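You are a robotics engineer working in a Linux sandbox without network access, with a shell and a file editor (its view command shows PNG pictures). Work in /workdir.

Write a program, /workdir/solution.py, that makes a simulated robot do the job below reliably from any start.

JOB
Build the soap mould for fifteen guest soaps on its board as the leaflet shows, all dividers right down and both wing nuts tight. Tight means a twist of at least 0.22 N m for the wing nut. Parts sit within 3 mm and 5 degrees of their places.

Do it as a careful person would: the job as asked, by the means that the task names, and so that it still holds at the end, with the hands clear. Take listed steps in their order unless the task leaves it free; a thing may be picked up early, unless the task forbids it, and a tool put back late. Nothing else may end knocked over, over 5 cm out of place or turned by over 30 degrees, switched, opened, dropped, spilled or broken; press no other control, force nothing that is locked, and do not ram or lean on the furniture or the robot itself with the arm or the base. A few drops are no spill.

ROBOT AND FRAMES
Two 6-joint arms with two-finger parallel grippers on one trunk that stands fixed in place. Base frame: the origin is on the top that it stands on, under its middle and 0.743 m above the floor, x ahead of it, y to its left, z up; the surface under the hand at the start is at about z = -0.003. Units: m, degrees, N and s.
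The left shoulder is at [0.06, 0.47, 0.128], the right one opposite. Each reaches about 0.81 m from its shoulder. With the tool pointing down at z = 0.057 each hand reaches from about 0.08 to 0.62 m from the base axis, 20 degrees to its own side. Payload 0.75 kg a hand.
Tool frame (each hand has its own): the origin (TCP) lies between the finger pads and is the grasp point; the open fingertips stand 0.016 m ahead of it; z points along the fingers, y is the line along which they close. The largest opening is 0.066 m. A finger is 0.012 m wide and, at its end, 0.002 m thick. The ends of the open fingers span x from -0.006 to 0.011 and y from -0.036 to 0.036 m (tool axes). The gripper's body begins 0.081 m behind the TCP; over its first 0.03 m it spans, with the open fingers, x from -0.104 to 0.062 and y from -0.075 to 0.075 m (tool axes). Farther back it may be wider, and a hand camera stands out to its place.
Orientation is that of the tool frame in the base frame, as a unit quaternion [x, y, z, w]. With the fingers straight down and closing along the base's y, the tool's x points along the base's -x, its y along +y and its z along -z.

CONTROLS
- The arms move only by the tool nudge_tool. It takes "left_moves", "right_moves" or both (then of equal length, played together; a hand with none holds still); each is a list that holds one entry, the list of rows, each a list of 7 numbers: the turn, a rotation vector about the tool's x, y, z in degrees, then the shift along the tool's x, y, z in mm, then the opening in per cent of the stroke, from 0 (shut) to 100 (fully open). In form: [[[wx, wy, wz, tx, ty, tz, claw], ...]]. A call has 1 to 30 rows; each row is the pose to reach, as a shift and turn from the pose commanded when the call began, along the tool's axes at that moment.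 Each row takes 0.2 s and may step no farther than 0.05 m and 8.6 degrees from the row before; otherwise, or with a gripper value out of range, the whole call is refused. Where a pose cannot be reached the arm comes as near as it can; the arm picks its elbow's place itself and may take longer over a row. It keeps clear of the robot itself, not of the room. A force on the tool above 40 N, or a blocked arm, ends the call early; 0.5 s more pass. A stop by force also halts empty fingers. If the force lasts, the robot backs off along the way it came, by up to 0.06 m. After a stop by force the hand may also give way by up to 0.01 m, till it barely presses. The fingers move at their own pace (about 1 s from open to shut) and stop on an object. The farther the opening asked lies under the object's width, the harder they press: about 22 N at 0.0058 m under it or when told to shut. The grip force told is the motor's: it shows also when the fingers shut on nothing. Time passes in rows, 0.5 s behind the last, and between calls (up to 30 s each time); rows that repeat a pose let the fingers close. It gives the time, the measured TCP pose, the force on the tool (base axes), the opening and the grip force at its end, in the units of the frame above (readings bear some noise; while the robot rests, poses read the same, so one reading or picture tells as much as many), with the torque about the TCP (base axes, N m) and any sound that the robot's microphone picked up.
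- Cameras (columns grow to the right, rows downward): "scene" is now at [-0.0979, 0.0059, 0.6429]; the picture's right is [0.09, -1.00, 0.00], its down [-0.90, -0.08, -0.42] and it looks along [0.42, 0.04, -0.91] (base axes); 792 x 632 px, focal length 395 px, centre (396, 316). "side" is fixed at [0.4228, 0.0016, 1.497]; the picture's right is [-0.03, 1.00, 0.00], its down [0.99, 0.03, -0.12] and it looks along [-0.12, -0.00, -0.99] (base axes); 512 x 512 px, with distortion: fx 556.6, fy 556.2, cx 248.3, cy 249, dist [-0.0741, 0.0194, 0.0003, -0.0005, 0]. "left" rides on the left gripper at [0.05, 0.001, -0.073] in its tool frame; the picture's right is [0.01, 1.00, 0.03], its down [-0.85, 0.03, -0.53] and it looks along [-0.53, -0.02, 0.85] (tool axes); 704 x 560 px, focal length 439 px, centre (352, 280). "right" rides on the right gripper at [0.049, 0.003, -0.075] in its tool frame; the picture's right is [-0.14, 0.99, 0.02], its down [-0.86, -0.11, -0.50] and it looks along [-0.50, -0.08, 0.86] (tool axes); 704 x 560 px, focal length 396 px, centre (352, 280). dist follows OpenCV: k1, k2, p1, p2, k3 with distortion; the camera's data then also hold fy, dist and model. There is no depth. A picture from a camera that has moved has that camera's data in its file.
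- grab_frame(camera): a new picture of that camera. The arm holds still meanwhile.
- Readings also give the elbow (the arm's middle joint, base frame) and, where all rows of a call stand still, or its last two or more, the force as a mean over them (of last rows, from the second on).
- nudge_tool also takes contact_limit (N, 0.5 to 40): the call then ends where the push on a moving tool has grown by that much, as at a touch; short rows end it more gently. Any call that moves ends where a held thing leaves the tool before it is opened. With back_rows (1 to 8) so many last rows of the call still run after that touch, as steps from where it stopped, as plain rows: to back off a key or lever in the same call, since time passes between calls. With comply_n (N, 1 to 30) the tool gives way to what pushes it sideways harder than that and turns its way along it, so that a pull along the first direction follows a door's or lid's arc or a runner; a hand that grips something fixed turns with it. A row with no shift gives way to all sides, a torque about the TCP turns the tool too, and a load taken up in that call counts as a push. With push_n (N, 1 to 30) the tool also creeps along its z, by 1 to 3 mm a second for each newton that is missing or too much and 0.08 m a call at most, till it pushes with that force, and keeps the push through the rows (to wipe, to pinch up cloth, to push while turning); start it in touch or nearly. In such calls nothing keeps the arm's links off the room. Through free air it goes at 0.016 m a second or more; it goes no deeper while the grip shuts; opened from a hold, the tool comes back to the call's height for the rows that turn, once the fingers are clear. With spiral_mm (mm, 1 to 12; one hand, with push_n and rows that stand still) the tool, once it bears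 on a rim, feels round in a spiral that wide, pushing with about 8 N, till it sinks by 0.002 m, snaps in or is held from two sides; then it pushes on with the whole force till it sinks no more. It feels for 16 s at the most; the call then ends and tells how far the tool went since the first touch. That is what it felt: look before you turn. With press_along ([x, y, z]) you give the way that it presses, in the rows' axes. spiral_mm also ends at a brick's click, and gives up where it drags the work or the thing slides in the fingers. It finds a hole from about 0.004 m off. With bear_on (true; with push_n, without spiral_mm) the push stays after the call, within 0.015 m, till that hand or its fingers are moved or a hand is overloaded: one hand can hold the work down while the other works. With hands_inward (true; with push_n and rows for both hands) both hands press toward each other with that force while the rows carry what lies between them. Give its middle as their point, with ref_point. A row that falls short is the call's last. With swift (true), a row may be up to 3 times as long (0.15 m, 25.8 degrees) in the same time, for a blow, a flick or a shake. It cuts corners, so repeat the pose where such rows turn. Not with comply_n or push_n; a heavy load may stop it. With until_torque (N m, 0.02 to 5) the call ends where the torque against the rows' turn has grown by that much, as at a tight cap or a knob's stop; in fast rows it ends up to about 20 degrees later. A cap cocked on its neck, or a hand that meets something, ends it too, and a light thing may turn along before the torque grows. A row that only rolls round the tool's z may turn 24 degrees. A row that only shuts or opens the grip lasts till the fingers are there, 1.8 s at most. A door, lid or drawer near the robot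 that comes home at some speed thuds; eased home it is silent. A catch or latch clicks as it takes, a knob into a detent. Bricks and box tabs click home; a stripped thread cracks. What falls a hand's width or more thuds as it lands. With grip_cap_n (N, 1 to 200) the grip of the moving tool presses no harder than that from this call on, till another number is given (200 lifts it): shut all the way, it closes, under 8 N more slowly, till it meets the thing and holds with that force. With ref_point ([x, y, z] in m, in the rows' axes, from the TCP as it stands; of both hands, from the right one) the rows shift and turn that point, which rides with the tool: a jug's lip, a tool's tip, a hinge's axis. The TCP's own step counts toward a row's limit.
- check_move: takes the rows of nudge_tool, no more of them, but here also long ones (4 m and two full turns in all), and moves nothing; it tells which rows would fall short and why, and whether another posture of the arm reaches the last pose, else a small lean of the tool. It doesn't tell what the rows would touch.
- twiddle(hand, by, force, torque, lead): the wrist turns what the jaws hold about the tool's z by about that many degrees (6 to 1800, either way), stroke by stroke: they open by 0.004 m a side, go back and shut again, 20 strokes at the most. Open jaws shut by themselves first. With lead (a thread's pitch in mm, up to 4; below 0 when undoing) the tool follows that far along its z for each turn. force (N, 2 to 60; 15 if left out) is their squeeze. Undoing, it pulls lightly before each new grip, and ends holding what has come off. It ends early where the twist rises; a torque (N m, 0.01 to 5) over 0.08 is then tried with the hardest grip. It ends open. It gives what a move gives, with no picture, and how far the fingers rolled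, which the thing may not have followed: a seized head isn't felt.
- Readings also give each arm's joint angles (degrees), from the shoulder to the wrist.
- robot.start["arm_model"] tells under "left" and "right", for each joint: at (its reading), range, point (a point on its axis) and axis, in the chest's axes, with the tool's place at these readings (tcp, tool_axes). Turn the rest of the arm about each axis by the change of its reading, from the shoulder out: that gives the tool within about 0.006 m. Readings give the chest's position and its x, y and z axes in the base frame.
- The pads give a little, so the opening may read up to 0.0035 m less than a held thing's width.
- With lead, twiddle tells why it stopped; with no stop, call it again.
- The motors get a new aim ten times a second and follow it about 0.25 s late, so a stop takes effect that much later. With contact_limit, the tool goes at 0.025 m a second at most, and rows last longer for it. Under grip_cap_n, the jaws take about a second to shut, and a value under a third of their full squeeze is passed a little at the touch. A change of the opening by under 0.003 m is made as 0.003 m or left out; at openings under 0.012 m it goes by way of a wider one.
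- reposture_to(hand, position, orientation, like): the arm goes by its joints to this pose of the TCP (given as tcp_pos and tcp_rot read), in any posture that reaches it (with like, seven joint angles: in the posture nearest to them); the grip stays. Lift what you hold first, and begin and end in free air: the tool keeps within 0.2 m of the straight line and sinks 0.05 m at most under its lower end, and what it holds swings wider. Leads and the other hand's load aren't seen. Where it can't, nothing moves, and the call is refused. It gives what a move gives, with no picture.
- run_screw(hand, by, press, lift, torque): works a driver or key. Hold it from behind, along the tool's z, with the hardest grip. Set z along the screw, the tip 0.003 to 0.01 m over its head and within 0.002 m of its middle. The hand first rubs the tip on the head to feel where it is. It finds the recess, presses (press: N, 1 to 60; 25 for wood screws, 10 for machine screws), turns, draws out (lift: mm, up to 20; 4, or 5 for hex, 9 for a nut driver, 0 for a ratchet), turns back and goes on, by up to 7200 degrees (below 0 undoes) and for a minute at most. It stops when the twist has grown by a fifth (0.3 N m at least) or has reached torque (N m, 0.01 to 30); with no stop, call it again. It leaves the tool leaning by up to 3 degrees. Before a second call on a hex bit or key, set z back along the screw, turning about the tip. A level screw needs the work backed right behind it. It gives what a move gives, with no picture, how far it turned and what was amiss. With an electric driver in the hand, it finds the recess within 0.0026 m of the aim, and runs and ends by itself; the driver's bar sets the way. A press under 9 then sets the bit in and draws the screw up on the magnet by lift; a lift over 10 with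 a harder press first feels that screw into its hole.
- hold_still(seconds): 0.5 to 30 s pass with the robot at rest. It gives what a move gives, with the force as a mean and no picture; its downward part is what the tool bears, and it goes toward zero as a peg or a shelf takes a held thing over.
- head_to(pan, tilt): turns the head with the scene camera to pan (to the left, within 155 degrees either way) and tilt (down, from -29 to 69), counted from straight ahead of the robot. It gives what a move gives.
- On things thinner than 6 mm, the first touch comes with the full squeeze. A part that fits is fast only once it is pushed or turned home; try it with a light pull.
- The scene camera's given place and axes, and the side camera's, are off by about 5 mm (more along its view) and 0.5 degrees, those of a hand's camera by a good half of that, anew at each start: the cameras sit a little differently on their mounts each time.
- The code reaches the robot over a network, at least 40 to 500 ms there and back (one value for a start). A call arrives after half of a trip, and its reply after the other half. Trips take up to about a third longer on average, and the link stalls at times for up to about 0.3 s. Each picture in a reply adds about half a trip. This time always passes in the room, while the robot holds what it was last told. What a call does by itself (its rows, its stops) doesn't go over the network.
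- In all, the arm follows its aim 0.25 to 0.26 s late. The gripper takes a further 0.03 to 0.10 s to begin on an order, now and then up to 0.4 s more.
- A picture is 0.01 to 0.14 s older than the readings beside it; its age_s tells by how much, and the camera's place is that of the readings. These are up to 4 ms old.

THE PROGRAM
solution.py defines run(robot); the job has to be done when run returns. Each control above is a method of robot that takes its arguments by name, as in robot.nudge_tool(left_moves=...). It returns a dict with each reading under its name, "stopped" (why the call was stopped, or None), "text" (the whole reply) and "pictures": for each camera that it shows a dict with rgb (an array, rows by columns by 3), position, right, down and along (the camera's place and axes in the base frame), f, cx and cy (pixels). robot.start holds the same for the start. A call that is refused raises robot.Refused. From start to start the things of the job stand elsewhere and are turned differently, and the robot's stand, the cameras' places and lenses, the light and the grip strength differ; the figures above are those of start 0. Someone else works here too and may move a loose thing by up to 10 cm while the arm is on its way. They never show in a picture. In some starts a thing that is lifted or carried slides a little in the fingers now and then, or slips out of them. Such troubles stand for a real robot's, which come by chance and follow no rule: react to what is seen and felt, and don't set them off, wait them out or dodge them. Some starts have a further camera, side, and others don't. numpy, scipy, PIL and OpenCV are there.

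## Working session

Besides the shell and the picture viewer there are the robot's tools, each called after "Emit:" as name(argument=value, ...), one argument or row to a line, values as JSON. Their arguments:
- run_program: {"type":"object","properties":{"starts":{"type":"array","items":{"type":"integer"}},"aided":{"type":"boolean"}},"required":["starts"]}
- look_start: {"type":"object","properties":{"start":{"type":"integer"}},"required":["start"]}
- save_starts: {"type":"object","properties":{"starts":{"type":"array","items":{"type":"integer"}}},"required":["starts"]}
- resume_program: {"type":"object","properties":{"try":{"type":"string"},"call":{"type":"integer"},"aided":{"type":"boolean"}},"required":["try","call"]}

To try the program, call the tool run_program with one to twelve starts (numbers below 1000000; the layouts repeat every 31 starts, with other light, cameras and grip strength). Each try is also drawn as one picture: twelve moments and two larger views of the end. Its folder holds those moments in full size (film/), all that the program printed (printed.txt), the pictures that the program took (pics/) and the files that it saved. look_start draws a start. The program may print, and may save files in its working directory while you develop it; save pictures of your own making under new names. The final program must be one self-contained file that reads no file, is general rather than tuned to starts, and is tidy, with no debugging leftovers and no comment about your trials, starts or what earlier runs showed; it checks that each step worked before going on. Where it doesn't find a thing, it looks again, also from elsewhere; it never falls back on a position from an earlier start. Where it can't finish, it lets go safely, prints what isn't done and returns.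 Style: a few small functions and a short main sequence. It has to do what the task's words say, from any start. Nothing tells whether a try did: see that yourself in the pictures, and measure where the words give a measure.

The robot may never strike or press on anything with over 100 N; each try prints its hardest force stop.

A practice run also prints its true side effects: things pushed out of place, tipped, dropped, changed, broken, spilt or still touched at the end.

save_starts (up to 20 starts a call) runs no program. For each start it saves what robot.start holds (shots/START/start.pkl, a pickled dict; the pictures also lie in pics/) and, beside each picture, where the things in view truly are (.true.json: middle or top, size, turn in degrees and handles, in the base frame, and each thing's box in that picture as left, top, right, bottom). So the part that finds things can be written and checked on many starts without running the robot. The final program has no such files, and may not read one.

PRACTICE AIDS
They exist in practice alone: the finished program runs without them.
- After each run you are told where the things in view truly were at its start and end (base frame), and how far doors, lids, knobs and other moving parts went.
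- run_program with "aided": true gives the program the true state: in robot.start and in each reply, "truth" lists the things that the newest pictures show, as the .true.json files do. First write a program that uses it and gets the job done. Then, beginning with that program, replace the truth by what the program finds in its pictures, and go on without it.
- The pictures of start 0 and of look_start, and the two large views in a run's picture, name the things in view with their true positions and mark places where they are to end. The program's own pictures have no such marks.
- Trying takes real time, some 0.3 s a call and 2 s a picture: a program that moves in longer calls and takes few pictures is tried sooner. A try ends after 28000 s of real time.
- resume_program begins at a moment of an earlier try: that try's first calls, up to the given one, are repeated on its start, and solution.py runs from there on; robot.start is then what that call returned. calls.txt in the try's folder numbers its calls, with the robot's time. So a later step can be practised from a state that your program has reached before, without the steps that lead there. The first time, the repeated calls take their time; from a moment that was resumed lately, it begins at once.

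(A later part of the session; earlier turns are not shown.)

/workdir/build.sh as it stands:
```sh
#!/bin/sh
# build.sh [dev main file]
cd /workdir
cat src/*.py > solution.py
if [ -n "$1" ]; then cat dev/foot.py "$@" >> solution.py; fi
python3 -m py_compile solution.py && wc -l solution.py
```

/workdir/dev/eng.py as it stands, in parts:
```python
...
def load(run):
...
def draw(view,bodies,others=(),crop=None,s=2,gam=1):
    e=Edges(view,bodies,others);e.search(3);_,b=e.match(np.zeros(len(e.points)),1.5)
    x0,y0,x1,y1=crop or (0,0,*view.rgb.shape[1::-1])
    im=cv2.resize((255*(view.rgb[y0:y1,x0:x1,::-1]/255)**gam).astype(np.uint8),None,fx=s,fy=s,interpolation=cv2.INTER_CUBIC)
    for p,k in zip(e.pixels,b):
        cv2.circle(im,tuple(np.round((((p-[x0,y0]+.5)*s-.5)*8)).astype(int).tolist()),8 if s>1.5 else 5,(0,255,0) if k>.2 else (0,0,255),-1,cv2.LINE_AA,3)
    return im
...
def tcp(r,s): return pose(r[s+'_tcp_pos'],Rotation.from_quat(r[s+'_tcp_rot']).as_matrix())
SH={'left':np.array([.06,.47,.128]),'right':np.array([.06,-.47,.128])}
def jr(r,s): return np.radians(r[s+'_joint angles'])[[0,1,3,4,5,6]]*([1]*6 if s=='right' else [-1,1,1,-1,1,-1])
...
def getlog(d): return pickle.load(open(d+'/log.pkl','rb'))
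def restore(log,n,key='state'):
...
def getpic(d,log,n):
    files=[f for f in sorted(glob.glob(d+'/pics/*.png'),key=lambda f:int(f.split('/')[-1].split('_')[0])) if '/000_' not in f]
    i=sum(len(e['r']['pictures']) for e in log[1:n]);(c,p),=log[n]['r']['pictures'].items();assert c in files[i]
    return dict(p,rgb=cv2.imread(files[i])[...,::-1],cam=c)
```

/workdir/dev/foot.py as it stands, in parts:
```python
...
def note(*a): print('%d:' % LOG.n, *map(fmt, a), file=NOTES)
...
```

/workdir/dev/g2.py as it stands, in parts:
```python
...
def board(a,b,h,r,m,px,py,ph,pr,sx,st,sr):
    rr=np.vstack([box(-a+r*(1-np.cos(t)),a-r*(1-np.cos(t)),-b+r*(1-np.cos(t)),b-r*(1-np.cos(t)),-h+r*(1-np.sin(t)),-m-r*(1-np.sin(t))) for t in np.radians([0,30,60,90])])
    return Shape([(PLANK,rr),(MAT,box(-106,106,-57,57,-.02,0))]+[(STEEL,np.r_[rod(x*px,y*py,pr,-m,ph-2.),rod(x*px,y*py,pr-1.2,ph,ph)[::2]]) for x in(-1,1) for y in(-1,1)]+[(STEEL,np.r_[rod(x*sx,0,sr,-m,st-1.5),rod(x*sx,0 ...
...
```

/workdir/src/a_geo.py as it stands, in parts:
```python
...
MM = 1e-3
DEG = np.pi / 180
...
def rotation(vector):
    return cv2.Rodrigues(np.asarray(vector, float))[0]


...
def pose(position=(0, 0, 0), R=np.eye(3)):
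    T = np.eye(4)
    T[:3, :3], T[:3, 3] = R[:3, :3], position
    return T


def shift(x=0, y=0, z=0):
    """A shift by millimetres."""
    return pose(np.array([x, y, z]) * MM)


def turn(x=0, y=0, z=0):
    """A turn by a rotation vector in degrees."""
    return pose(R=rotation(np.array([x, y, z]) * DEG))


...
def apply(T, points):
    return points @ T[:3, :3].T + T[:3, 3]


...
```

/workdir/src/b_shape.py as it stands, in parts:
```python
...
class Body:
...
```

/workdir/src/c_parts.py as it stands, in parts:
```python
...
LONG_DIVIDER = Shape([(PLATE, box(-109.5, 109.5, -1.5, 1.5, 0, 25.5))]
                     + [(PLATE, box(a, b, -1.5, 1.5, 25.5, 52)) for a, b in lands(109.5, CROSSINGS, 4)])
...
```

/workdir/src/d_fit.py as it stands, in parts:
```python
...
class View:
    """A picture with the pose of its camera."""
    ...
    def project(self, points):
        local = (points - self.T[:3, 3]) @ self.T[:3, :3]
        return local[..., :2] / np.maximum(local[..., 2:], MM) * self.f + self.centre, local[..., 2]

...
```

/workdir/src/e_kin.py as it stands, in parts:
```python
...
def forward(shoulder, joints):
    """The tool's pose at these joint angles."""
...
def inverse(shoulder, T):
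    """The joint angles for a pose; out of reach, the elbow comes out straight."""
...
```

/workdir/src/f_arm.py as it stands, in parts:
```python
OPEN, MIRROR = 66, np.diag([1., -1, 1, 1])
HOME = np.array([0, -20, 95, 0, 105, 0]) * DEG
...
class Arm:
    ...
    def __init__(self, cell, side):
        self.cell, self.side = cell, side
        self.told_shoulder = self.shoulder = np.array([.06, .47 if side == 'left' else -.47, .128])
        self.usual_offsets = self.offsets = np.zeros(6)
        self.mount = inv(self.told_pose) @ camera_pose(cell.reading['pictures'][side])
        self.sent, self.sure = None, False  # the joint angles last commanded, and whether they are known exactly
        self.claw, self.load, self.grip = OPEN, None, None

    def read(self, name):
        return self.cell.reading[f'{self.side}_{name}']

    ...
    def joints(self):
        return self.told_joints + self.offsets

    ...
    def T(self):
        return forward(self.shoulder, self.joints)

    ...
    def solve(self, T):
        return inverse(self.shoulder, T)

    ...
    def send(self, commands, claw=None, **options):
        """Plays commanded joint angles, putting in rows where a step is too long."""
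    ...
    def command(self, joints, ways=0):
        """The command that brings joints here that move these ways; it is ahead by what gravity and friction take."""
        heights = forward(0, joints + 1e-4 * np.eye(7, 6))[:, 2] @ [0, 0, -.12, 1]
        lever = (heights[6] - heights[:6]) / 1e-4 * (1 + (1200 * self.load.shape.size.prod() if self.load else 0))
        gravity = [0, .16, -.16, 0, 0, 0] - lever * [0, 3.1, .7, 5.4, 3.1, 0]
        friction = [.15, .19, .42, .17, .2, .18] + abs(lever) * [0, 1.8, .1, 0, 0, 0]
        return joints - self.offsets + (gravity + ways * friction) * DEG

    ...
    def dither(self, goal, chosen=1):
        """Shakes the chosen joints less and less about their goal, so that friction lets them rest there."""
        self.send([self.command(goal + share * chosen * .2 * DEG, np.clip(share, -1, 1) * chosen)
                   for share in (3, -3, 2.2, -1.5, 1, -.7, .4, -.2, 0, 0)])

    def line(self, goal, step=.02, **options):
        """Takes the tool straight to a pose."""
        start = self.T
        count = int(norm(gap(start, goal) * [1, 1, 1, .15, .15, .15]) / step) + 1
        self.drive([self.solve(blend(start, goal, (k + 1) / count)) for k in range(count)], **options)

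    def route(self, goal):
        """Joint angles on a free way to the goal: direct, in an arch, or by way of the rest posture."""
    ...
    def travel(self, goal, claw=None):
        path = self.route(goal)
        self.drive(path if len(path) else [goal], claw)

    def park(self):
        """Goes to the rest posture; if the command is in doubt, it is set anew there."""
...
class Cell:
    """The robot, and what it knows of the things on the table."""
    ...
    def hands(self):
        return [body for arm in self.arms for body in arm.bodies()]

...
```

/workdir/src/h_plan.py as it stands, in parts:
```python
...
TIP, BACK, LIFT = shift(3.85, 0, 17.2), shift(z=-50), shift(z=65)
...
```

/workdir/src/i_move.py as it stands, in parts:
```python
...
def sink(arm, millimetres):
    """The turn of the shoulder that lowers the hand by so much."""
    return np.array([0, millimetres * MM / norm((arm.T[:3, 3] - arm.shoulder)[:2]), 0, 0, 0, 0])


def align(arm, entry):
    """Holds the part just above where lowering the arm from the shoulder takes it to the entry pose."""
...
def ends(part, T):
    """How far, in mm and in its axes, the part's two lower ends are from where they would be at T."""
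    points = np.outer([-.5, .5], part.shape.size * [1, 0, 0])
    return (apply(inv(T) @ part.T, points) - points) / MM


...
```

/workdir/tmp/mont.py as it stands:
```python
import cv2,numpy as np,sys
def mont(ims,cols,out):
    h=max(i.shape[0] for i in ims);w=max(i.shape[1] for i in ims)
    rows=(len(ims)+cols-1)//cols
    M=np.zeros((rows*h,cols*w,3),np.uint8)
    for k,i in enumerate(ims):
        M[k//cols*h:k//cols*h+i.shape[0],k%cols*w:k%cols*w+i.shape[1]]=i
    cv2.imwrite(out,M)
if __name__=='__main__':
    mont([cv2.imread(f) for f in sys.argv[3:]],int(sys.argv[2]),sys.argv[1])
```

View /workdir/tmp/m.png

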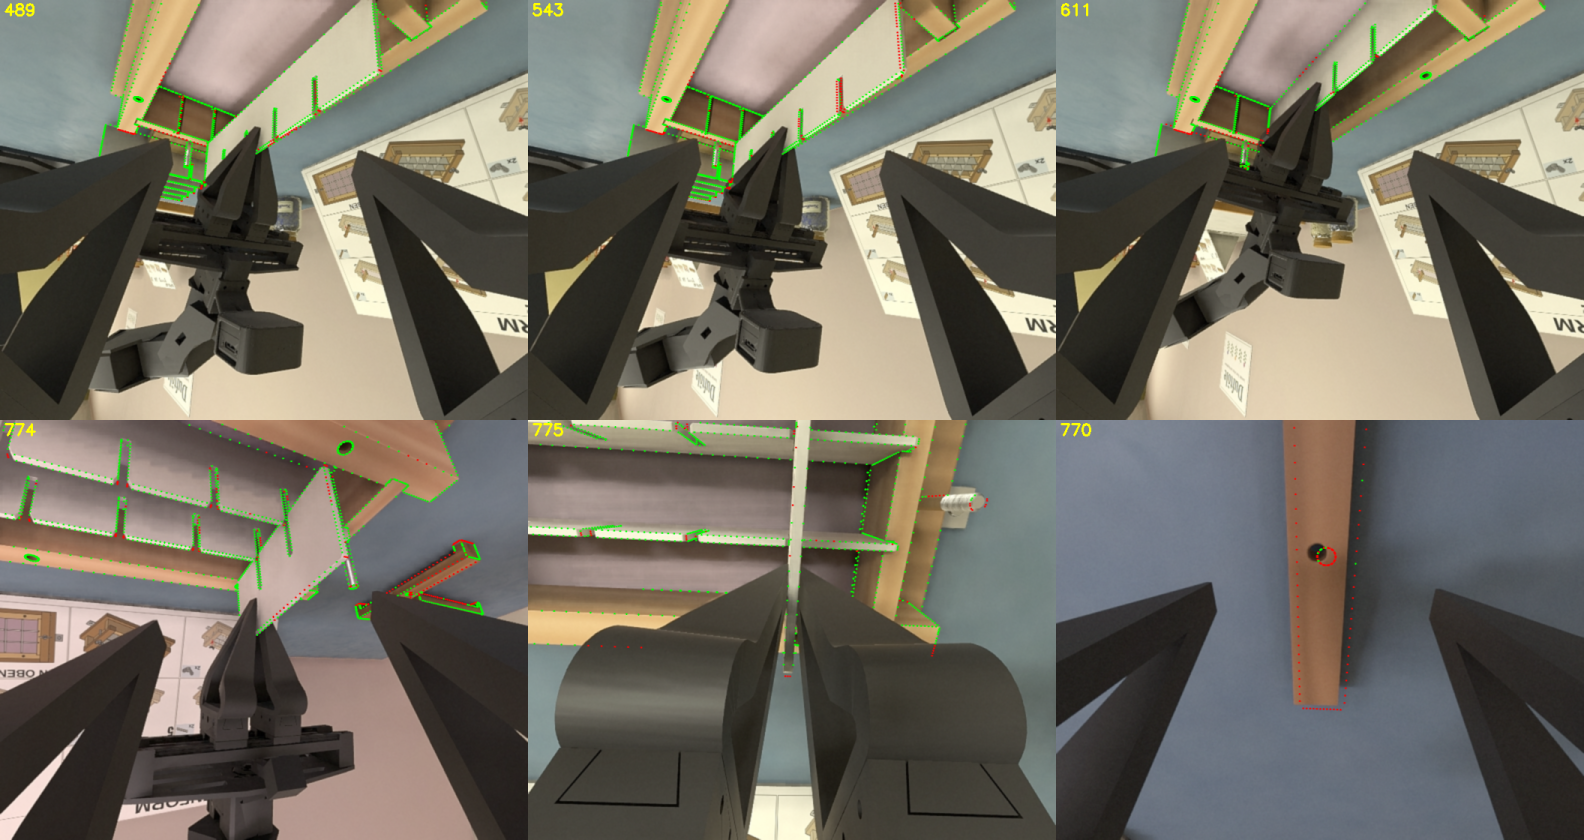

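```bash
cd /workdir/dev; cat > z.py <<'E'
"""z.py run n... : zoomed crops at the two lower ends of the load"""
from eng import *
ims=[];R=int(os.environ.get('R',40));Z=float(os.environ.get('Z',0))
for a in sys.argv[1:]:
    if '_' in a: d=glob.glob('/workdir/runs/%03d_start%s'%(int(a.split('_')[0]),a.split('_')[1]))[0];log=getlog(d);continue
    n=int(a);p=getpic(d,log,n);c=restore(log,n,'after')
    arm=next(x for x in c.arms if x.side==p['cam']);v=View(p,arm.T@arm.mount);part=next(x.load for x in c.arms if x.load)
    for s in(-.5,.5):
        P=apply(part.T,part.shape.size*[s,0,0]);P[2]=c.board.T[2,3]+.045
        x,y=np.clip(v.project(P)[0].astype(int),R,[704-R,560-R])
        ims.append(draw(v,c.mould+[part],c.hands(),crop=(x-R,y-R,x+R,y+R),s=160/R,gam=.8))
mont(ims,4,'/workdir/tmp/m.png')
E
python3 z.py 15_2 489 611 713 651
```

```text
(no output)
```

View /workdir/tmp/m.png

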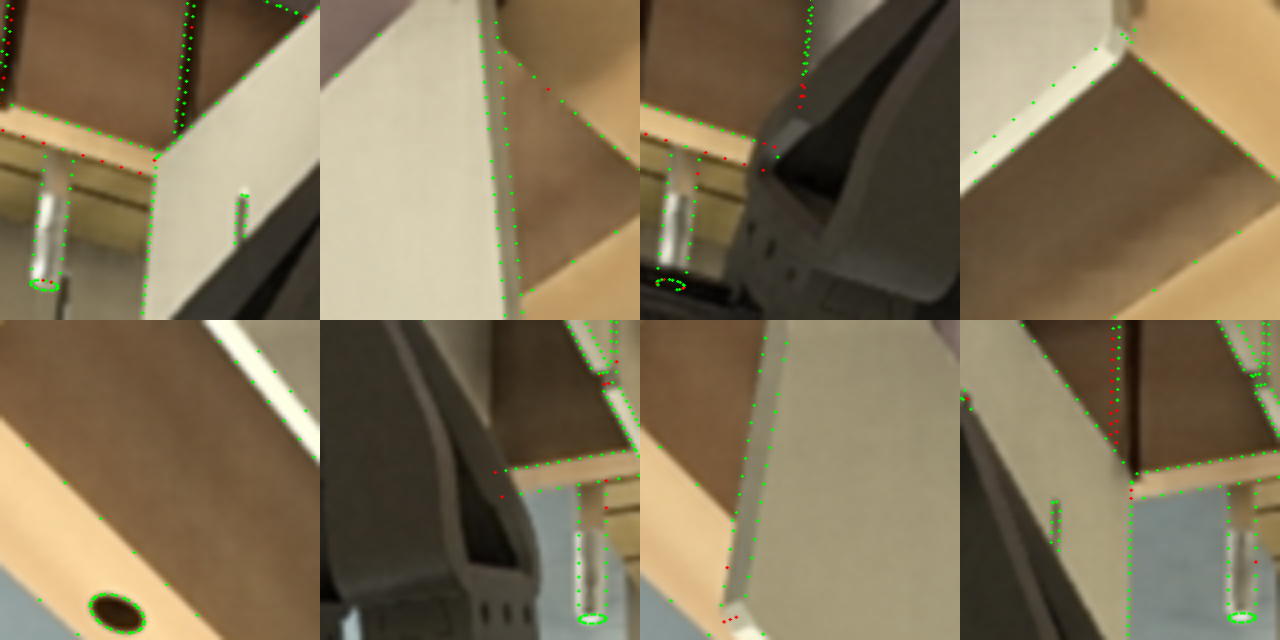

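```bash
cd /workdir && python3 - <<'E'
s=open('src/f_arm.py').read()
s=s.replace('''        self.claw, self.load, self.grip = OPEN, None, None
''','''        self.lead = np.zeros(6)  # what the command needs beyond the usual
        self.claw, self.load, self.grip = OPEN, None, None
''')
s=s.replace("return joints - self.offsets + (gravity + ways * friction) * DEG","return joints - self.offsets + self.lead + (gravity + ways * friction) * DEG")
s=s.replace('''                   for share in (3, -3, 2.2, -1.5, 1, -.7, .4, -.2, 0, 0)])
''','''                   for share in (3, -3, 2.2, -1.5, 1, -.7, .4, -.2, 0, 0)])
        self.lead = self.lead + .4 * np.clip(goal - self.joints, -.5 * DEG, .5 * DEG)
''')
s=s.replace('''        path = self.route(goal)
''','''        path, self.lead = self.route(goal), np.zeros(6)
''')
open('src/f_arm.py','w').write(s)
E
cat > dev/m2.py <<'E'
def main(robot):
    cell = Cell(robot)
    for arm in cell.arms: arm.park()
    for arm in cell.arms:
        s = np.sign(arm.shoulder[1])
        for y, tilt in ((.03, 0), (-.1, 30)):
            E = pose([.3, y * s, .2]) @ turn(z=90 * s)
            arm.grip = inv(shift(0, 0, 30) @ turn(y=180 + tilt) @ turn(z=180) @ inv(TIP)); arm.load = Body(LONG_DIVIDER, arm.T @ arm.grip); cell.loose = [arm.load]
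            arm.travel(arm.solve(shift(z=20) @ E @ inv(arm.grip)))
            for n in (1, 5, 12):
                R = []; K = []; D = []
                for i in range(5):
                    arm.line(shift(z=14) @ E @ inv(arm.grip), .005)
                    arm.dither(arm.solve(E @ inv(arm.grip)) - sink(arm, 7))
                    align(arm, E); K.append(align.k); q0 = arm.joints
                    touch = arm.joints + sink(arm, ends(arm.load, E)[:, 2].mean()); h = ends(arm.load, E)[:, 2].mean()
                    c = arm.sent
                    rows = [np.where(np.eye(6)[1], arm.command(q, 1), c) for q in np.linspace(arm.joints, touch + sink(arm, 2), n + 1)[1:]]
                    arm.send(rows + rows[-1:] * 2)
                    q1 = arm.joints.copy(); D.append((q1 - q0) / DEG); q1[1] = touch[1]
                    e = ends(Body(arm.load.shape, forward(arm.shoulder, q1) @ arm.grip), E)
                    R.append([e[0, 0], *e[:, 1], ends(arm.load, E)[:, 2].mean(), h])
                note(arm.side, tilt, n, K, 'mean', np.mean(R, 0), 'sd', np.std(R, 0), 'dq', np.mean(D, 0))
        arm.load = None; cell.loose = []; arm.park()
E
./build.sh dev/m2.py
```

```text
1302 solution.py
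```

Emit:
run_program(
  starts=[2],
)

```text
start 2: the program ran to its end; ended at 1752 s after 745 calls; force stops 0; side effects: none; picture: runs/016_start2/film.png
truly, at the start (base frame, m): long wall middle [0.389, 0.291, 0.015], turned -18.0 degrees; end wall middle [0.435, 0.091, 0.015], turned 130.0 degrees; long wall middle [0.438, 0.379, 0.015], turned -5.0 degrees; end wall middle [0.449, -0.057, 0.015], turned 14.0 degrees; long divider middle [0.317, -0.122, 0.022], turned -2.0 degrees; long divider middle [0.316, -0.158, 0.022], turned -2.0 degrees; short divider middle [0.315, -0.194, 0.022], turned -2.0 degrees; short divider middle [0.314, -0.23, 0.022], turned -2.0 degrees; short divider middle [0.313, -0.266, 0.022], turned -2.0 degrees; short divider middle [0.312, -0.302, 0.022], turned -2.0 degrees; clamp bar middle [0.405, 0.426, 0.003], turned -91.0 degrees; clamp bar middle [0.437, 0.547, 0.003], turned -5.0 degrees; wing nut middle [0.196, 0.5, -0.001], turned 35.0 degrees; wing nut middle [0.181, 0.554, -0.001], turned -29.0 degrees; leaflet middle [0.638, 0.092, 0.125], turned -91.0 degrees
truly, at the end (base frame, m): long wall middle [0.389, 0.291, 0.015], turned -18.0 degrees; end wall middle [0.435, 0.091, 0.015], turned 130.0 degrees; long wall middle [0.438, 0.379, 0.015], turned -5.0 degrees; end wall middle [0.449, -0.057, 0.015], turned 14.0 degrees; long divider middle [0.317, -0.122, 0.022], turned -2.0 degrees; long divider middle [0.316, -0.158, 0.022], turned -2.0 degrees; short divider middle [0.315, -0.194, 0.022], turned -2.0 degrees; short divider middle [0.314, -0.23, 0.022], turned -2.0 degrees; short divider middle [0.313, -0.266, 0.022], turned -2.0 degrees; short divider middle [0.312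, -0.302, 0.022], turned -2.0 degrees; clamp bar middle [0.405, 0.426, 0.003], turned -91.0 degrees; clamp bar middle [0.437, 0.547, 0.003], turned -5.0 degrees; wing nut middle [0.196, 0.5, -0.001], turned 35.0 degrees; wing nut middle [0.181, 0.554, -0.001], turned -29.0 degrees; soap flake jar middle [0.665, -0.429, 0.049], turned -142.0 degrees
```

```bash
cd /workdir && cat runs/016*/notes.txt
```

```text
76: left 0 1 [3 6 11 8 9] mean [-.35 .05 -.08 -.40 8.0] sd [.26 .38 .36 1.8 1.3] dq [.02 .71 .45 -.05 -.29 .05]
123: left 0 5 [7 8 4 1 2] mean [-.17 .02 .01 1.2 8.8] sd [.25 .23 .29 1.7 3.4] dq [-.03 .71 .29 .06 -.22 -.01]
162: left 0 12 [8 1 6 1 3] mean [-.27 -.44 -.38 -1.3 8.3] sd [.38 .58 .46 2.3 2.1] dq [.03 .80 .54 .01 -.41 -.01]
229: left 30 1 [11 8 7 2 4] mean [.05 -.17 .24 -2.9 6.7] sd [.41 .56 .40 6.2 4.8] dq [.00 .75 .31 -.03 -.26 .02]
288: left 30 5 [7 6 4 2 8] mean [-.05 .51 .24 -1.3 5.3] sd [.58 .36 .28 3.2 2.3] dq [.00 .73 -.21 -.05 .09 .00]
355: left 30 12 [6 3 6 4 11] mean [.22 .75 .21 -.45 8.1] sd [.33 .79 .43 2.2 3.2] dq [-.03 .68 .19 -.07 -.00 .17]
404: right 0 1 [6 4 3 1 8] mean [.06 -.08 -.14 -2.0 7.1] sd [.42 .64 .34 2.9 .55] dq [.01 1.1 -.11 .02 .03 -.03]
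480: right 0 5 [4 11 7 9 5] mean [-.04 -.13 -.38 -5.4 6.8] sd [.32 .29 .21 1.5 1.5] dq [-.00 1.1 .60 .06 -.34 .04]
553: right 0 12 [4 10 8 11 5] mean [-.58 -.28 .03 -3.1 8.9] sd [.39 .26 .33 2.5 2.1] dq [.00 1.5 -.20 .09 -.04 .00]
621: right 30 1 [11 6 5 4 7] mean [-.17 -.46 -.24 -4.2 7.1] sd [.59 .39 .34 1.5 1.4] dq [.04 1.1 -.07 -.01 .00 .01]
668: right 30 5 [2 4 1 2 5] mean [.46 -.11 .07 -4.6 3.8] sd [.61 .36 .32 2.8 2.1] dq [.01 .87 -.20 -.09 .23 .03]
743: right 30 12 [8 11 5 6 9] mean [.02 -.84 -.24 -1.6 5.1] sd [.93 .85 .44 2.7 2.8] dq [.00 .90 -.51 .08 .23 -.01]
745: wall 962 cpu 9 clock 1752.3
```

```bash
cd /workdir && cat > dev/t.py <<'E'
from eng import *
log=getlog(glob.glob('/workdir/runs/016*')[0]);s='left'
C=forward(SH[s],HOME);out=[]
for n,e in enumerate(log):
    if e['name']=='nudge_tool' and s+'_moves' in e['kw']:
        m=np.array(e['kw'][s+'_moves'][0]);C=C@pose(m[-1,3:6]*MM,rotation(m[-1,:3]*DEG))
        out.append((n,len(m),inverse(SH[s],C)/DEG,inverse(SH[s],tcp(e['r'],s))/DEG,jr(e['r'],s)/DEG,e['r'][s+'_force']))
ref=out[10][2]
for n,k,c,q,j,f in out[8:36]: print(n,k,'cmd',c-ref,'got',q-ref,(j-ref)[[1,2,4]].round(1),f)
E
cd dev; python3 t.py | sed 's/  */ /g; s/0\././g'
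```

```text
11 6 cmd [-.05 -1.38 .94 .12 -.71 -.01] got [ .04 -.48 .16 .2 .17 -.15] [-.4 .1 .1] [-12.6, 24.4, -14.1]
12 10 cmd [ . -2.06 . -. -. -. ] got [-.03 -.48 .44 .2 -.1 .1 ] [-.4 .4 -.1] [-4.1, 6.7, -6.5]
13 3 cmd [. . . . . .] got [ .02 .16 .94 .07 -.45 .18] [ .6 .2 -.1] [-11.5, 22.7, -11.6]
14 6 cmd [ -.17 4.24 -11.62 .22 6.79 -.18] got [ -.05 5.34 -12.17 .27 7.31 .12] [ 5.3 -12. 7.1] [-7.4, 15.7, -7.3]
15 12 cmd [-.02 -2.51 .83 .05 -.6 -. ] got [-.05 -1.58 1.73 .23 -.77 -.07] [-1.4 1.4 -.7] [-9.1, 16.7, -13.2]
16 10 cmd [-.05 -2.96 1.26 .1 -.93 .06] got [-.02 -1.62 2.28 .02 -1.46 -.11] [-1.4 1.9 -1.3] [6.6, -12.0, 6.9]
17 5 cmd [-.02 -1.17 .43 .1 -.31 .14] got [-.02 -.85 .76 .19 -.42 .03] [-.6 .4 -.3] [-5.5, 9.4, -2.4]
18 10 cmd [-.03 -2.22 .09 .14 -.05 .08] got [-.04 -.74 .98 .17 -.27 . ] [-.6 .8 -.2] [11.6, -21.8, 12.4]
19 10 cmd [-.04 -2.16 .22 .13 -.22 .06] got [-.09 -.63 .59 .27 -.33 -.09] [-.6 .6 -.4] [-8.6, 16.3, -12.6]
20 10 cmd [-.07 -2.09 -.01 .19 .01 .18] got [-.08 -.75 1.14 .2 -.53 .22] [-.6 .9 -.5] [-.7, -.4, -2.5]
21 10 cmd [-.06 -2.16 .34 .24 -.21 .26] got [-.08 -.7 .32 .19 -.13 .21] [-.6 .2 -.1] [-9.0, 15.9, -12.8]
22 10 cmd [-.06 -2.13 -.28 .27 .18 .26] got [-.1 -.85 .45 .31 -.07 .15] [-.6 .1 .1] [-8.1, 14.8, -12.6]
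23 3 cmd [-.06 .21 -.28 .27 .18 .26] got [-.12 .98 -.59 .39 .47 .25] [ 1.2 -.9 .6] [-12.2, 23.2, -13.1]
24 7 cmd [ .16 4.45 -12. -.05 7.05 -.02] got [ .16 8.52 -18.65 -.16 1.62 .1 ] [ 7. -15.4 8.9] [-5.2, 9.0, -2.1]
25 12 cmd [ .01 -2.29 .44 .12 -.34 .16] got [ .06 -.84 .32 .22 -.1 .04] [-.5 -.2 .1] [9.3, -17.3, 11.1]
26 10 cmd [ .06 -2.24 -.13 -.08 .05 .13] got [ .02 -.72 -.35 .1 .42 .11] [-.5 -.6 .5] [-9.7, 17.4, -12.6]
27 6 cmd [-. -1.24 .84 .04 -.67 .16] got [-.02 -.47 .29 .12 -.11 .08] [-.4 .3 -.2] [-1.3, 19.5, -11.1]
28 10 cmd [-.01 -1.92 .03 .01 -.09 .14] got [ .01 -.62 -.08 .19 .19 .14] [-.4 -.4 .3] [8.3, -14.3, 1.5]
29 6 cmd [-.01 -1.18 .99 .01 -.73 .14] got [-.08 -.6 1.27 .05 -.74 -. ] [-.4 1. -.7] [1.1, -1.6, 3.2]
30 10 cmd [-.07 -1.99 1.16 .15 -.84 .04] got [-.11 -.48 1.04 .32 -.67 -.09] [-.4 1. -.8] [8.2, -13.7, 8.7]
31 6 cmd [-. -1.23 1.08 -.01 -.72 .17] got [-.08 -.53 1.07 -.03 -.39 .13] [-.2 .6 -.2] [-13.7, 25.2, -15.1]
32 10 cmd [-.06 -1.97 1.05 .13 -.69 .2 ] got [-.13 -.3 .98 .13 -.61 -.02] [-.2 1. -.7] [6.9, -12.9, 6.9]
33 6 cmd [ .02 -1.32 1.11 .05 -.68 .23] got [-.06 -.8 2.09 .09 -1.11 .04] [-.6 1.9 -1.1] [2.9, -4.9, 5.7]
34 10 cmd [-.02 -2.33 2.11 .15 -1.38 .17] got [-.05 -.83 2.11 .01 -1.24 .09] [-.6 1.8 -1.1] [9.8, -16.9, 11.0]
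35 6 cmd [ .02 -1.31 1.11 .14 -.68 .21] got [ .1 -.63 .42 .15 -.19 .3 ] [-.2 -.4 .2] [4.0, -6.0, 7.4]
36 10 cmd [ .13 -2.14 .43 -.12 -.19 .22] got [ .1 -.31 .85 -.1 -.17 .28] [-.2 .7 -.1] [1.2, -2.1, -.8]
37 6 cmd [ .02 -1.44 .93 .13 -.63 .14] got [ .08 -.94 1.34 .15 -.8 .36] [-.7 .9 -.6] [2.9, -4.9, 6.5]
38 10 cmd [ .11 -2.58 1.17 -.08 -.79 .15] got [ .16 -.88 .36 -.26 -.23 .27] [-.7 . -.1] [8.7, -15.5, 11.0]
```

```bash
cd /workdir && ls && wc -l src/*.py dev/*.py && cat build.sh && cat src/a_geo.py src/b_shape.py src/c_parts.py
```

```text
__pycache__
build.sh
dev
pics
runs
shots
solution.py
src
start0
tmp
    76 src/a_geo.py
   126 src/b_shape.py
    34 src/c_parts.py
   142 src/d_fit.py
   133 src/d_zfind.py
    47 src/e_kin.py
   197 src/f_arm.py
   168 src/g_look.py
    92 src/h_plan.py
   198 src/i_move.py
    17 dev/an1.py
    17 dev/an2.py
    44 dev/an3.py
    32 dev/an4.py
    29 dev/an5.py
     6 dev/an6.py
    16 dev/an7.py
    89 dev/eng.py
     9 dev/f1.py
    21 dev/f2.py
     8 dev/f3.py
    19 dev/f4.py
    65 dev/foot.py
     9 dev/g1.py
    13 dev/g2.py
    16 dev/g3.py
    27 dev/g4.py
    21 dev/g5.py
    49 dev/g6.py
    34 dev/h1.py
    11 dev/h2.py
    31 dev/lib0.py
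    96 dev/lib1.py
    28 dev/m1.py
    24 dev/m2.py
     9 dev/m3.py
    12 dev/m4.py
    34 dev/p1.py
    15 dev/r1.py
     7 dev/res.py
     1 dev/state.py
     9 dev/t.py
    14 dev/v.py
    65 dev/vis1.py
    12 dev/z.py
  2122 total
#!/bin/sh
# build.sh [dev main file]
cd /workdir
cat src/*.py > solution.py
if [ -n "$1" ]; then cat dev/foot.py "$@" >> solution.py; fi
python3 -m py_compile solution.py && wc -l solution.py
"""Builds the soap mould: long walls, end walls, dividers, clamp bars, wing nuts.

Every thing has a model made of convex solids. The models' edges are fitted to the pictures, which
places the things and the hands' cameras far better than the arms' readings do.
"""
from copy import copy
from itertools import product

import cv2
import numpy as np
from numpy.linalg import inv, norm
from scipy.optimize import least_squares
from scipy.spatial import ConvexHull
from scipy.spatial.transform import Rotation

MM = 1e-3
DEG = np.pi / 180


class Trouble(Exception):
    """A step did not come out as it should."""


# ---------------------------------------------------------------- poses (4 x 4 matrices)

def rotation(vector):
    return cv2.Rodrigues(np.asarray(vector, float))[0]


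def rotvec(R):
    return Rotation.from_matrix(R[..., :3, :3]).as_rotvec()


def pose(position=(0, 0, 0), R=np.eye(3)):
    T = np.eye(4)
    T[:3, :3], T[:3, 3] = R[:3, :3], position
    return T


def shift(x=0, y=0, z=0):
    """A shift by millimetres."""
    return pose(np.array([x, y, z]) * MM)


def turn(x=0, y=0, z=0):
    """A turn by a rotation vector in degrees."""
    return pose(R=rotation(np.array([x, y, z]) * DEG))


def motion(step):
    return pose(step[:3], rotation(step[3:]))


def apply(T, points):
    return points @ T[:3, :3].T + T[:3, 3]


def gap(A, B):
    """Shift and turn that lead from pose A to pose B, in the outer axes."""
    return np.r_[B[:3, 3] - A[:3, 3], rotvec(B[:3, :3] @ A[:3, :3].T)]


def blend(A, B, share):
    step = gap(A, B) * share
    return pose(A[:3, 3] + step[:3], rotation(step[3:]) @ A[:3, :3])


def spread(x, y, z, rx, ry, rz):
    """How far a pose may be off, from millimetres and degrees."""
    return np.array([x * MM, y * MM, z * MM, rx * DEG, ry * DEG, rz * DEG])


def unit(vectors):
    return vectors / np.maximum(norm(vectors, axis=-1, keepdims=True), 1e-12)


# ---------------------------------------------------------------- models of the things

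# Colours against the table's: log brightness, red over blue, green over both.
TABLE, WOOD, PLANK, DARK_WOOD = (0, 0, 0), (.15, .85, .07), (0, .95, .06), (-.25, 1.05, .08)
MAT, PLATE, HOLE = (.4, .32, -.12), (.4, .35, 0), (-1, .85, .07)
BLACK, STEEL, UNSEEN = (-1.6, .2, 0), (np.nan, np.nan, np.nan), (-9, 0, 0)
AMPLE = 30 * MM


def box(x0, x1, y0, y1, z0, z1):
    return np.array(list(product((x0, x1), (y0, y1), (z0, z1))), float)


def rod(x, y, radius, z0, z1, sides=10):
    angles = np.arange(sides) * 2 * np.pi / sides
    return np.array([(x + radius * np.cos(a), y + radius * np.sin(a), z) for a in angles for z in (z0, z1)])


def slab(outline, half):
    return np.array([(x, y, z) for x, z in outline for y in (-half, half)], float)


def lands(half, middles, width):
    """The stretches that are left between slots."""
    ends = [-half] + [m + s * width / 2 for m in middles for s in (-1, 1)] + [half]
    return list(zip(ends[::2], ends[1::2]))


def hull(corners):
    """The face planes and the edges of a convex solid."""
    planes = ConvexHull(corners).equations
    planes = planes[np.unique(planes.round(5) + 0., axis=0, return_index=True)[1]]
    touch = (abs(corners @ planes[:, :3].T + planes[:, 3]) < 1e-7).astype(int)
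    return planes, corners[np.argwhere(np.triu(touch @ touch.T >= 2, 1))]


class Shape:
    """Convex solids, given as (colour, corners in mm), with sample points on their edges."""

    def __init__(self, solids):
        self.colours = np.array([colour for colour, _ in solids], float)
        self.corners = [corners * MM for _, corners in solids]
        low, high = np.vstack(self.corners).min(0), np.vstack(self.corners).max(0)
        self.size, self.middle, self.radius = high - low, (high + low) / 2, norm(high - low) / 2
        self.planes, edges = zip(*map(hull, self.corners))
        samples = []
        for colour, own_edges in zip(self.colours, edges):
            for a, b in own_edges:
                count = int(2.5 * np.sqrt(max(0, norm(b - a) / MM - .8)))
                samples += [(a + (b - a) * k / (count + 1), unit(b - a), colour) for k in range(1, count + 1)]
        samples = np.swapaxes(samples, 0, 1)
        self.points, self.ways, self.paints = samples[:, ~self.seam(*samples)]
        self.feelers = np.vstack([self.points, [corners.mean(0) for corners in self.corners]])

    def seam(self, points, ways, paints):
        """Which edge points lie where solids of one colour join without showing an edge."""
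        first = unit(np.cross(ways, [.31, .57, .76]))
        ring = points + .01 * MM * np.array([np.cos(a) * first + np.sin(a) * np.cross(ways, first) for a in np.arange(32) * np.pi / 16])
        inside = np.any([((ring @ planes[:, :3].T + planes[:, 3]).max(2) < 0) & (paints == colour).all(1)
                         for planes, colour in zip(self.planes, self.colours)], axis=0)
        return np.isin(inside.sum(0), (16, 32))

    def distance(self, points):
        """How near the nearest of the points comes, up to AMPLE; below zero if it lies inside."""
        points = points[(abs(points - self.middle) - self.size / 2).max(1) < AMPLE]
        if not len(points):
            return AMPLE
        return min(AMPLE, *((points @ p[:, :3].T + p[:, 3]).max(1).min() for p in self.planes))


class Body:
    def __init__(self, shape, T):
        self.shape, self.T = shape, T

    @property
    def middle(self):
        return apply(self.T, self.shape.middle)

    @property
    def points(self):
        return apply(self.T, self.shape.points)


def clearance(bodies, others):
    """The least distance between two lists of bodies, up to AMPLE."""
    least, middles = AMPLE, np.array([other.middle for other in others]).reshape(-1, 3)
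    for body in bodies:
        for other, apart in zip(others, norm(middles - body.middle, axis=1)):
            if apart < body.shape.radius + other.shape.radius + least:
                T = inv(other.T) @ body.T
                least = min(least, other.shape.distance(apply(T, body.shape.feelers)),
                            body.shape.distance(apply(inv(T), other.shape.feelers)))
    return least


def entry(planes, eye, rays):
    """Where rays from one eye enter a convex solid; infinite if they miss. Also the face."""
    slope = rays @ planes[:, :3].T
    slope[slope == 0] = 1e-12
    reach = -(planes[:, :3] @ eye + planes[:, 3]) / slope
    near = np.where(slope < 0, reach, -np.inf)
    depth = near.max(1)
    hit = (depth > 0) & (depth < np.where(slope > 0, reach, np.inf).min(1))
    return np.where(hit, depth, np.inf), near.argmax(1)


def trace(view, bodies, pixels):
    """What the model shows at these pixels: depth, colour and the surface's normal."""
    rays = view.rays(pixels)
    depth, colour = np.full(len(rays), 9.), np.zeros((len(rays), 3))
    normal = np.tile([0., 0, 1], (len(rays), 1))
    for body in bodies:
        eye, R = apply(inv(body.T), view.T[:3, 3]), body.T[:3, :3]
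        for corners, planes, paint in zip(body.shape.corners, body.shape.planes, body.shape.colours):
            spots, far = view.project(apply(body.T, corners))
            if far.max() < 0:
                continue
            low, high = (spots.min(0), spots.max(0)) if far.min() > MM else (-np.inf, np.inf)
            some = np.flatnonzero(((pixels >= low) & (pixels <= high)).all(1))
            reach, face = entry(planes, eye, rays[some] @ R)
            first = reach < depth[some]
            some = some[first]
            depth[some], colour[some], normal[some] = reach[first], paint, planes[face[first], :3] @ R.T
    return depth, colour, normal


CROSSINGS, LANES, STUDS, STUD_TOP, BOARD_HEIGHT = (-64.5, -21.5, 21.5, 64.5), (-19.5, 19.5), (-127, 127), 73, 17
BOARD = Shape([(PLANK, box(-154.3, 154.3, -87.3, 87.3, -16.2, -.5)), (MAT, box(-106, 106, -57, 57, -.02, 0))]
              + [(STEEL, rod(x, y, 3, 0, 21)) for x in (-70, 70) for y in (-67, 67)]
              + [(STEEL, rod(x, 0, 3, 0, STUD_TOP)) for x in STUDS]
              + [(UNSEEN, box(s * 154, s * 178, -13, 13, -17, -2)) for s in (-1, 1)])
LONG_WALL = Shape([(WOOD, box(-142, 142, -9, 4, 0, 45))]
                  + [(WOOD, box(a, b, 4, 9, 0, 45)) for a, b in lands(142, (-112, 112), 13)]
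                  + [(HOLE, rod(x, -1, 3.5, 45, 45.02, 14)) for x in (-70, 70)])
END_WALL = Shape([(WOOD, box(-61.5, 61.5, -6, 2, 0, 45))]
                 + [(WOOD, box(a, b, 2, 6, 0, 45)) for a, b in lands(61.5, LANES, 4)])
LONG_DIVIDER = Shape([(PLATE, box(-109.5, 109.5, -1.5, 1.5, 0, 25.5))]
                     + [(PLATE, box(a, b, -1.5, 1.5, 25.5, 52)) for a, b in lands(109.5, CROSSINGS, 4)])
SHORT_DIVIDER = Shape([(PLATE, box(-56.5, 56.5, -1.5, 1.5, 26.5, 52))]
                      + [(PLATE, box(a, b, -1.5, 1.5, 0, 26.5)) for a, b in lands(56.5, LANES, 4)])
BAR = Shape([(DARK_WOOD, box(-86, 86, -12, 12, 9, 21)), (HOLE, rod(0, 0, 3.8, 21, 21.02, 14))]
            + [(DARK_WOOD, box(s * 77, s * 86, -12, 12, 0, 9)) for s in (-1, 1)])
WING = [(6, 1), (14, 6.6), (18, 13), (17.3, 19), (14.2, 20.7), (9.5, 19.4), (6, 10.5)]
NUT = Shape([(STEEL, rod(0, 0, 6.5, 0, 10.3, 14))] + [(STEEL, slab(np.multiply(WING, (s, 1)), 1.2)) for s in (-1, 1)])
RACK_BLOCK, RACK_FLOOR = (PLANK, box(-50, 50, -109, 109, 0, 18)), 4
RACK_SLOTS = list(zip([LONG_DIVIDER] * 2 + [SHORT_DIVIDER] * 4, range(90, -91, -36)))
RACK = Shape([RACK_BLOCK])
FULL_RACK = Shape([(STEEL, RACK_BLOCK[1])] + [(PLATE, box(-.5, .5, -.5, .5, 0, 1) * shape.size / MM + [0, y, RACK_FLOOR])
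                                              for shape, y in RACK_SLOTS])
LEAFLET = Shape([(PLATE, np.r_[box(-210, 210, 0, 1, 1, 1), box(-210, 210, 191, 192, 264, 264)][::2])])
FOOT_PLATE = Shape([(UNSEEN, box(-200, 108, -112, 112, -5, 0))])
PEDESTAL = Shape([(UNSEEN, rod(0, 0, 75, 0, 85)), (UNSEEN, rod(0, 0, 58, 85, 150))])
MAST = Shape([(UNSEEN, rod(0, 0, 55, 0, 40)), (UNSEEN, np.r_[rod(0, 0, 35, 0, 0), rod(-60, 0, 35, 400, 400)][::2])])
FINGER = Shape([(BLACK, np.r_[box(-1.2, 8.9, 0, 1.6, 17.2, 17.2), box(-19.6, 19, 5, 24.3, -34, -34)][::2]),
                (UNSEEN, np.r_[box(-19.6, 19, 4, 20, -33, -33)[::2], box(-28, 28, 0, 23, -58, -80)])])
HAND = Shape([(UNSEEN, box(-24, 22, -75, 75, -106, -80)), (UNSEEN, box(22, 62, -13, 13, -100, -80)),
              (UNSEEN, box(-106, 20, -24, 24, -150, -97)), (UNSEEN, rod(0, 0, 44, -228, -135, 8))])
LINK = Shape([(UNSEEN, rod(0, 0, 38, 0, 300, 6))])
```

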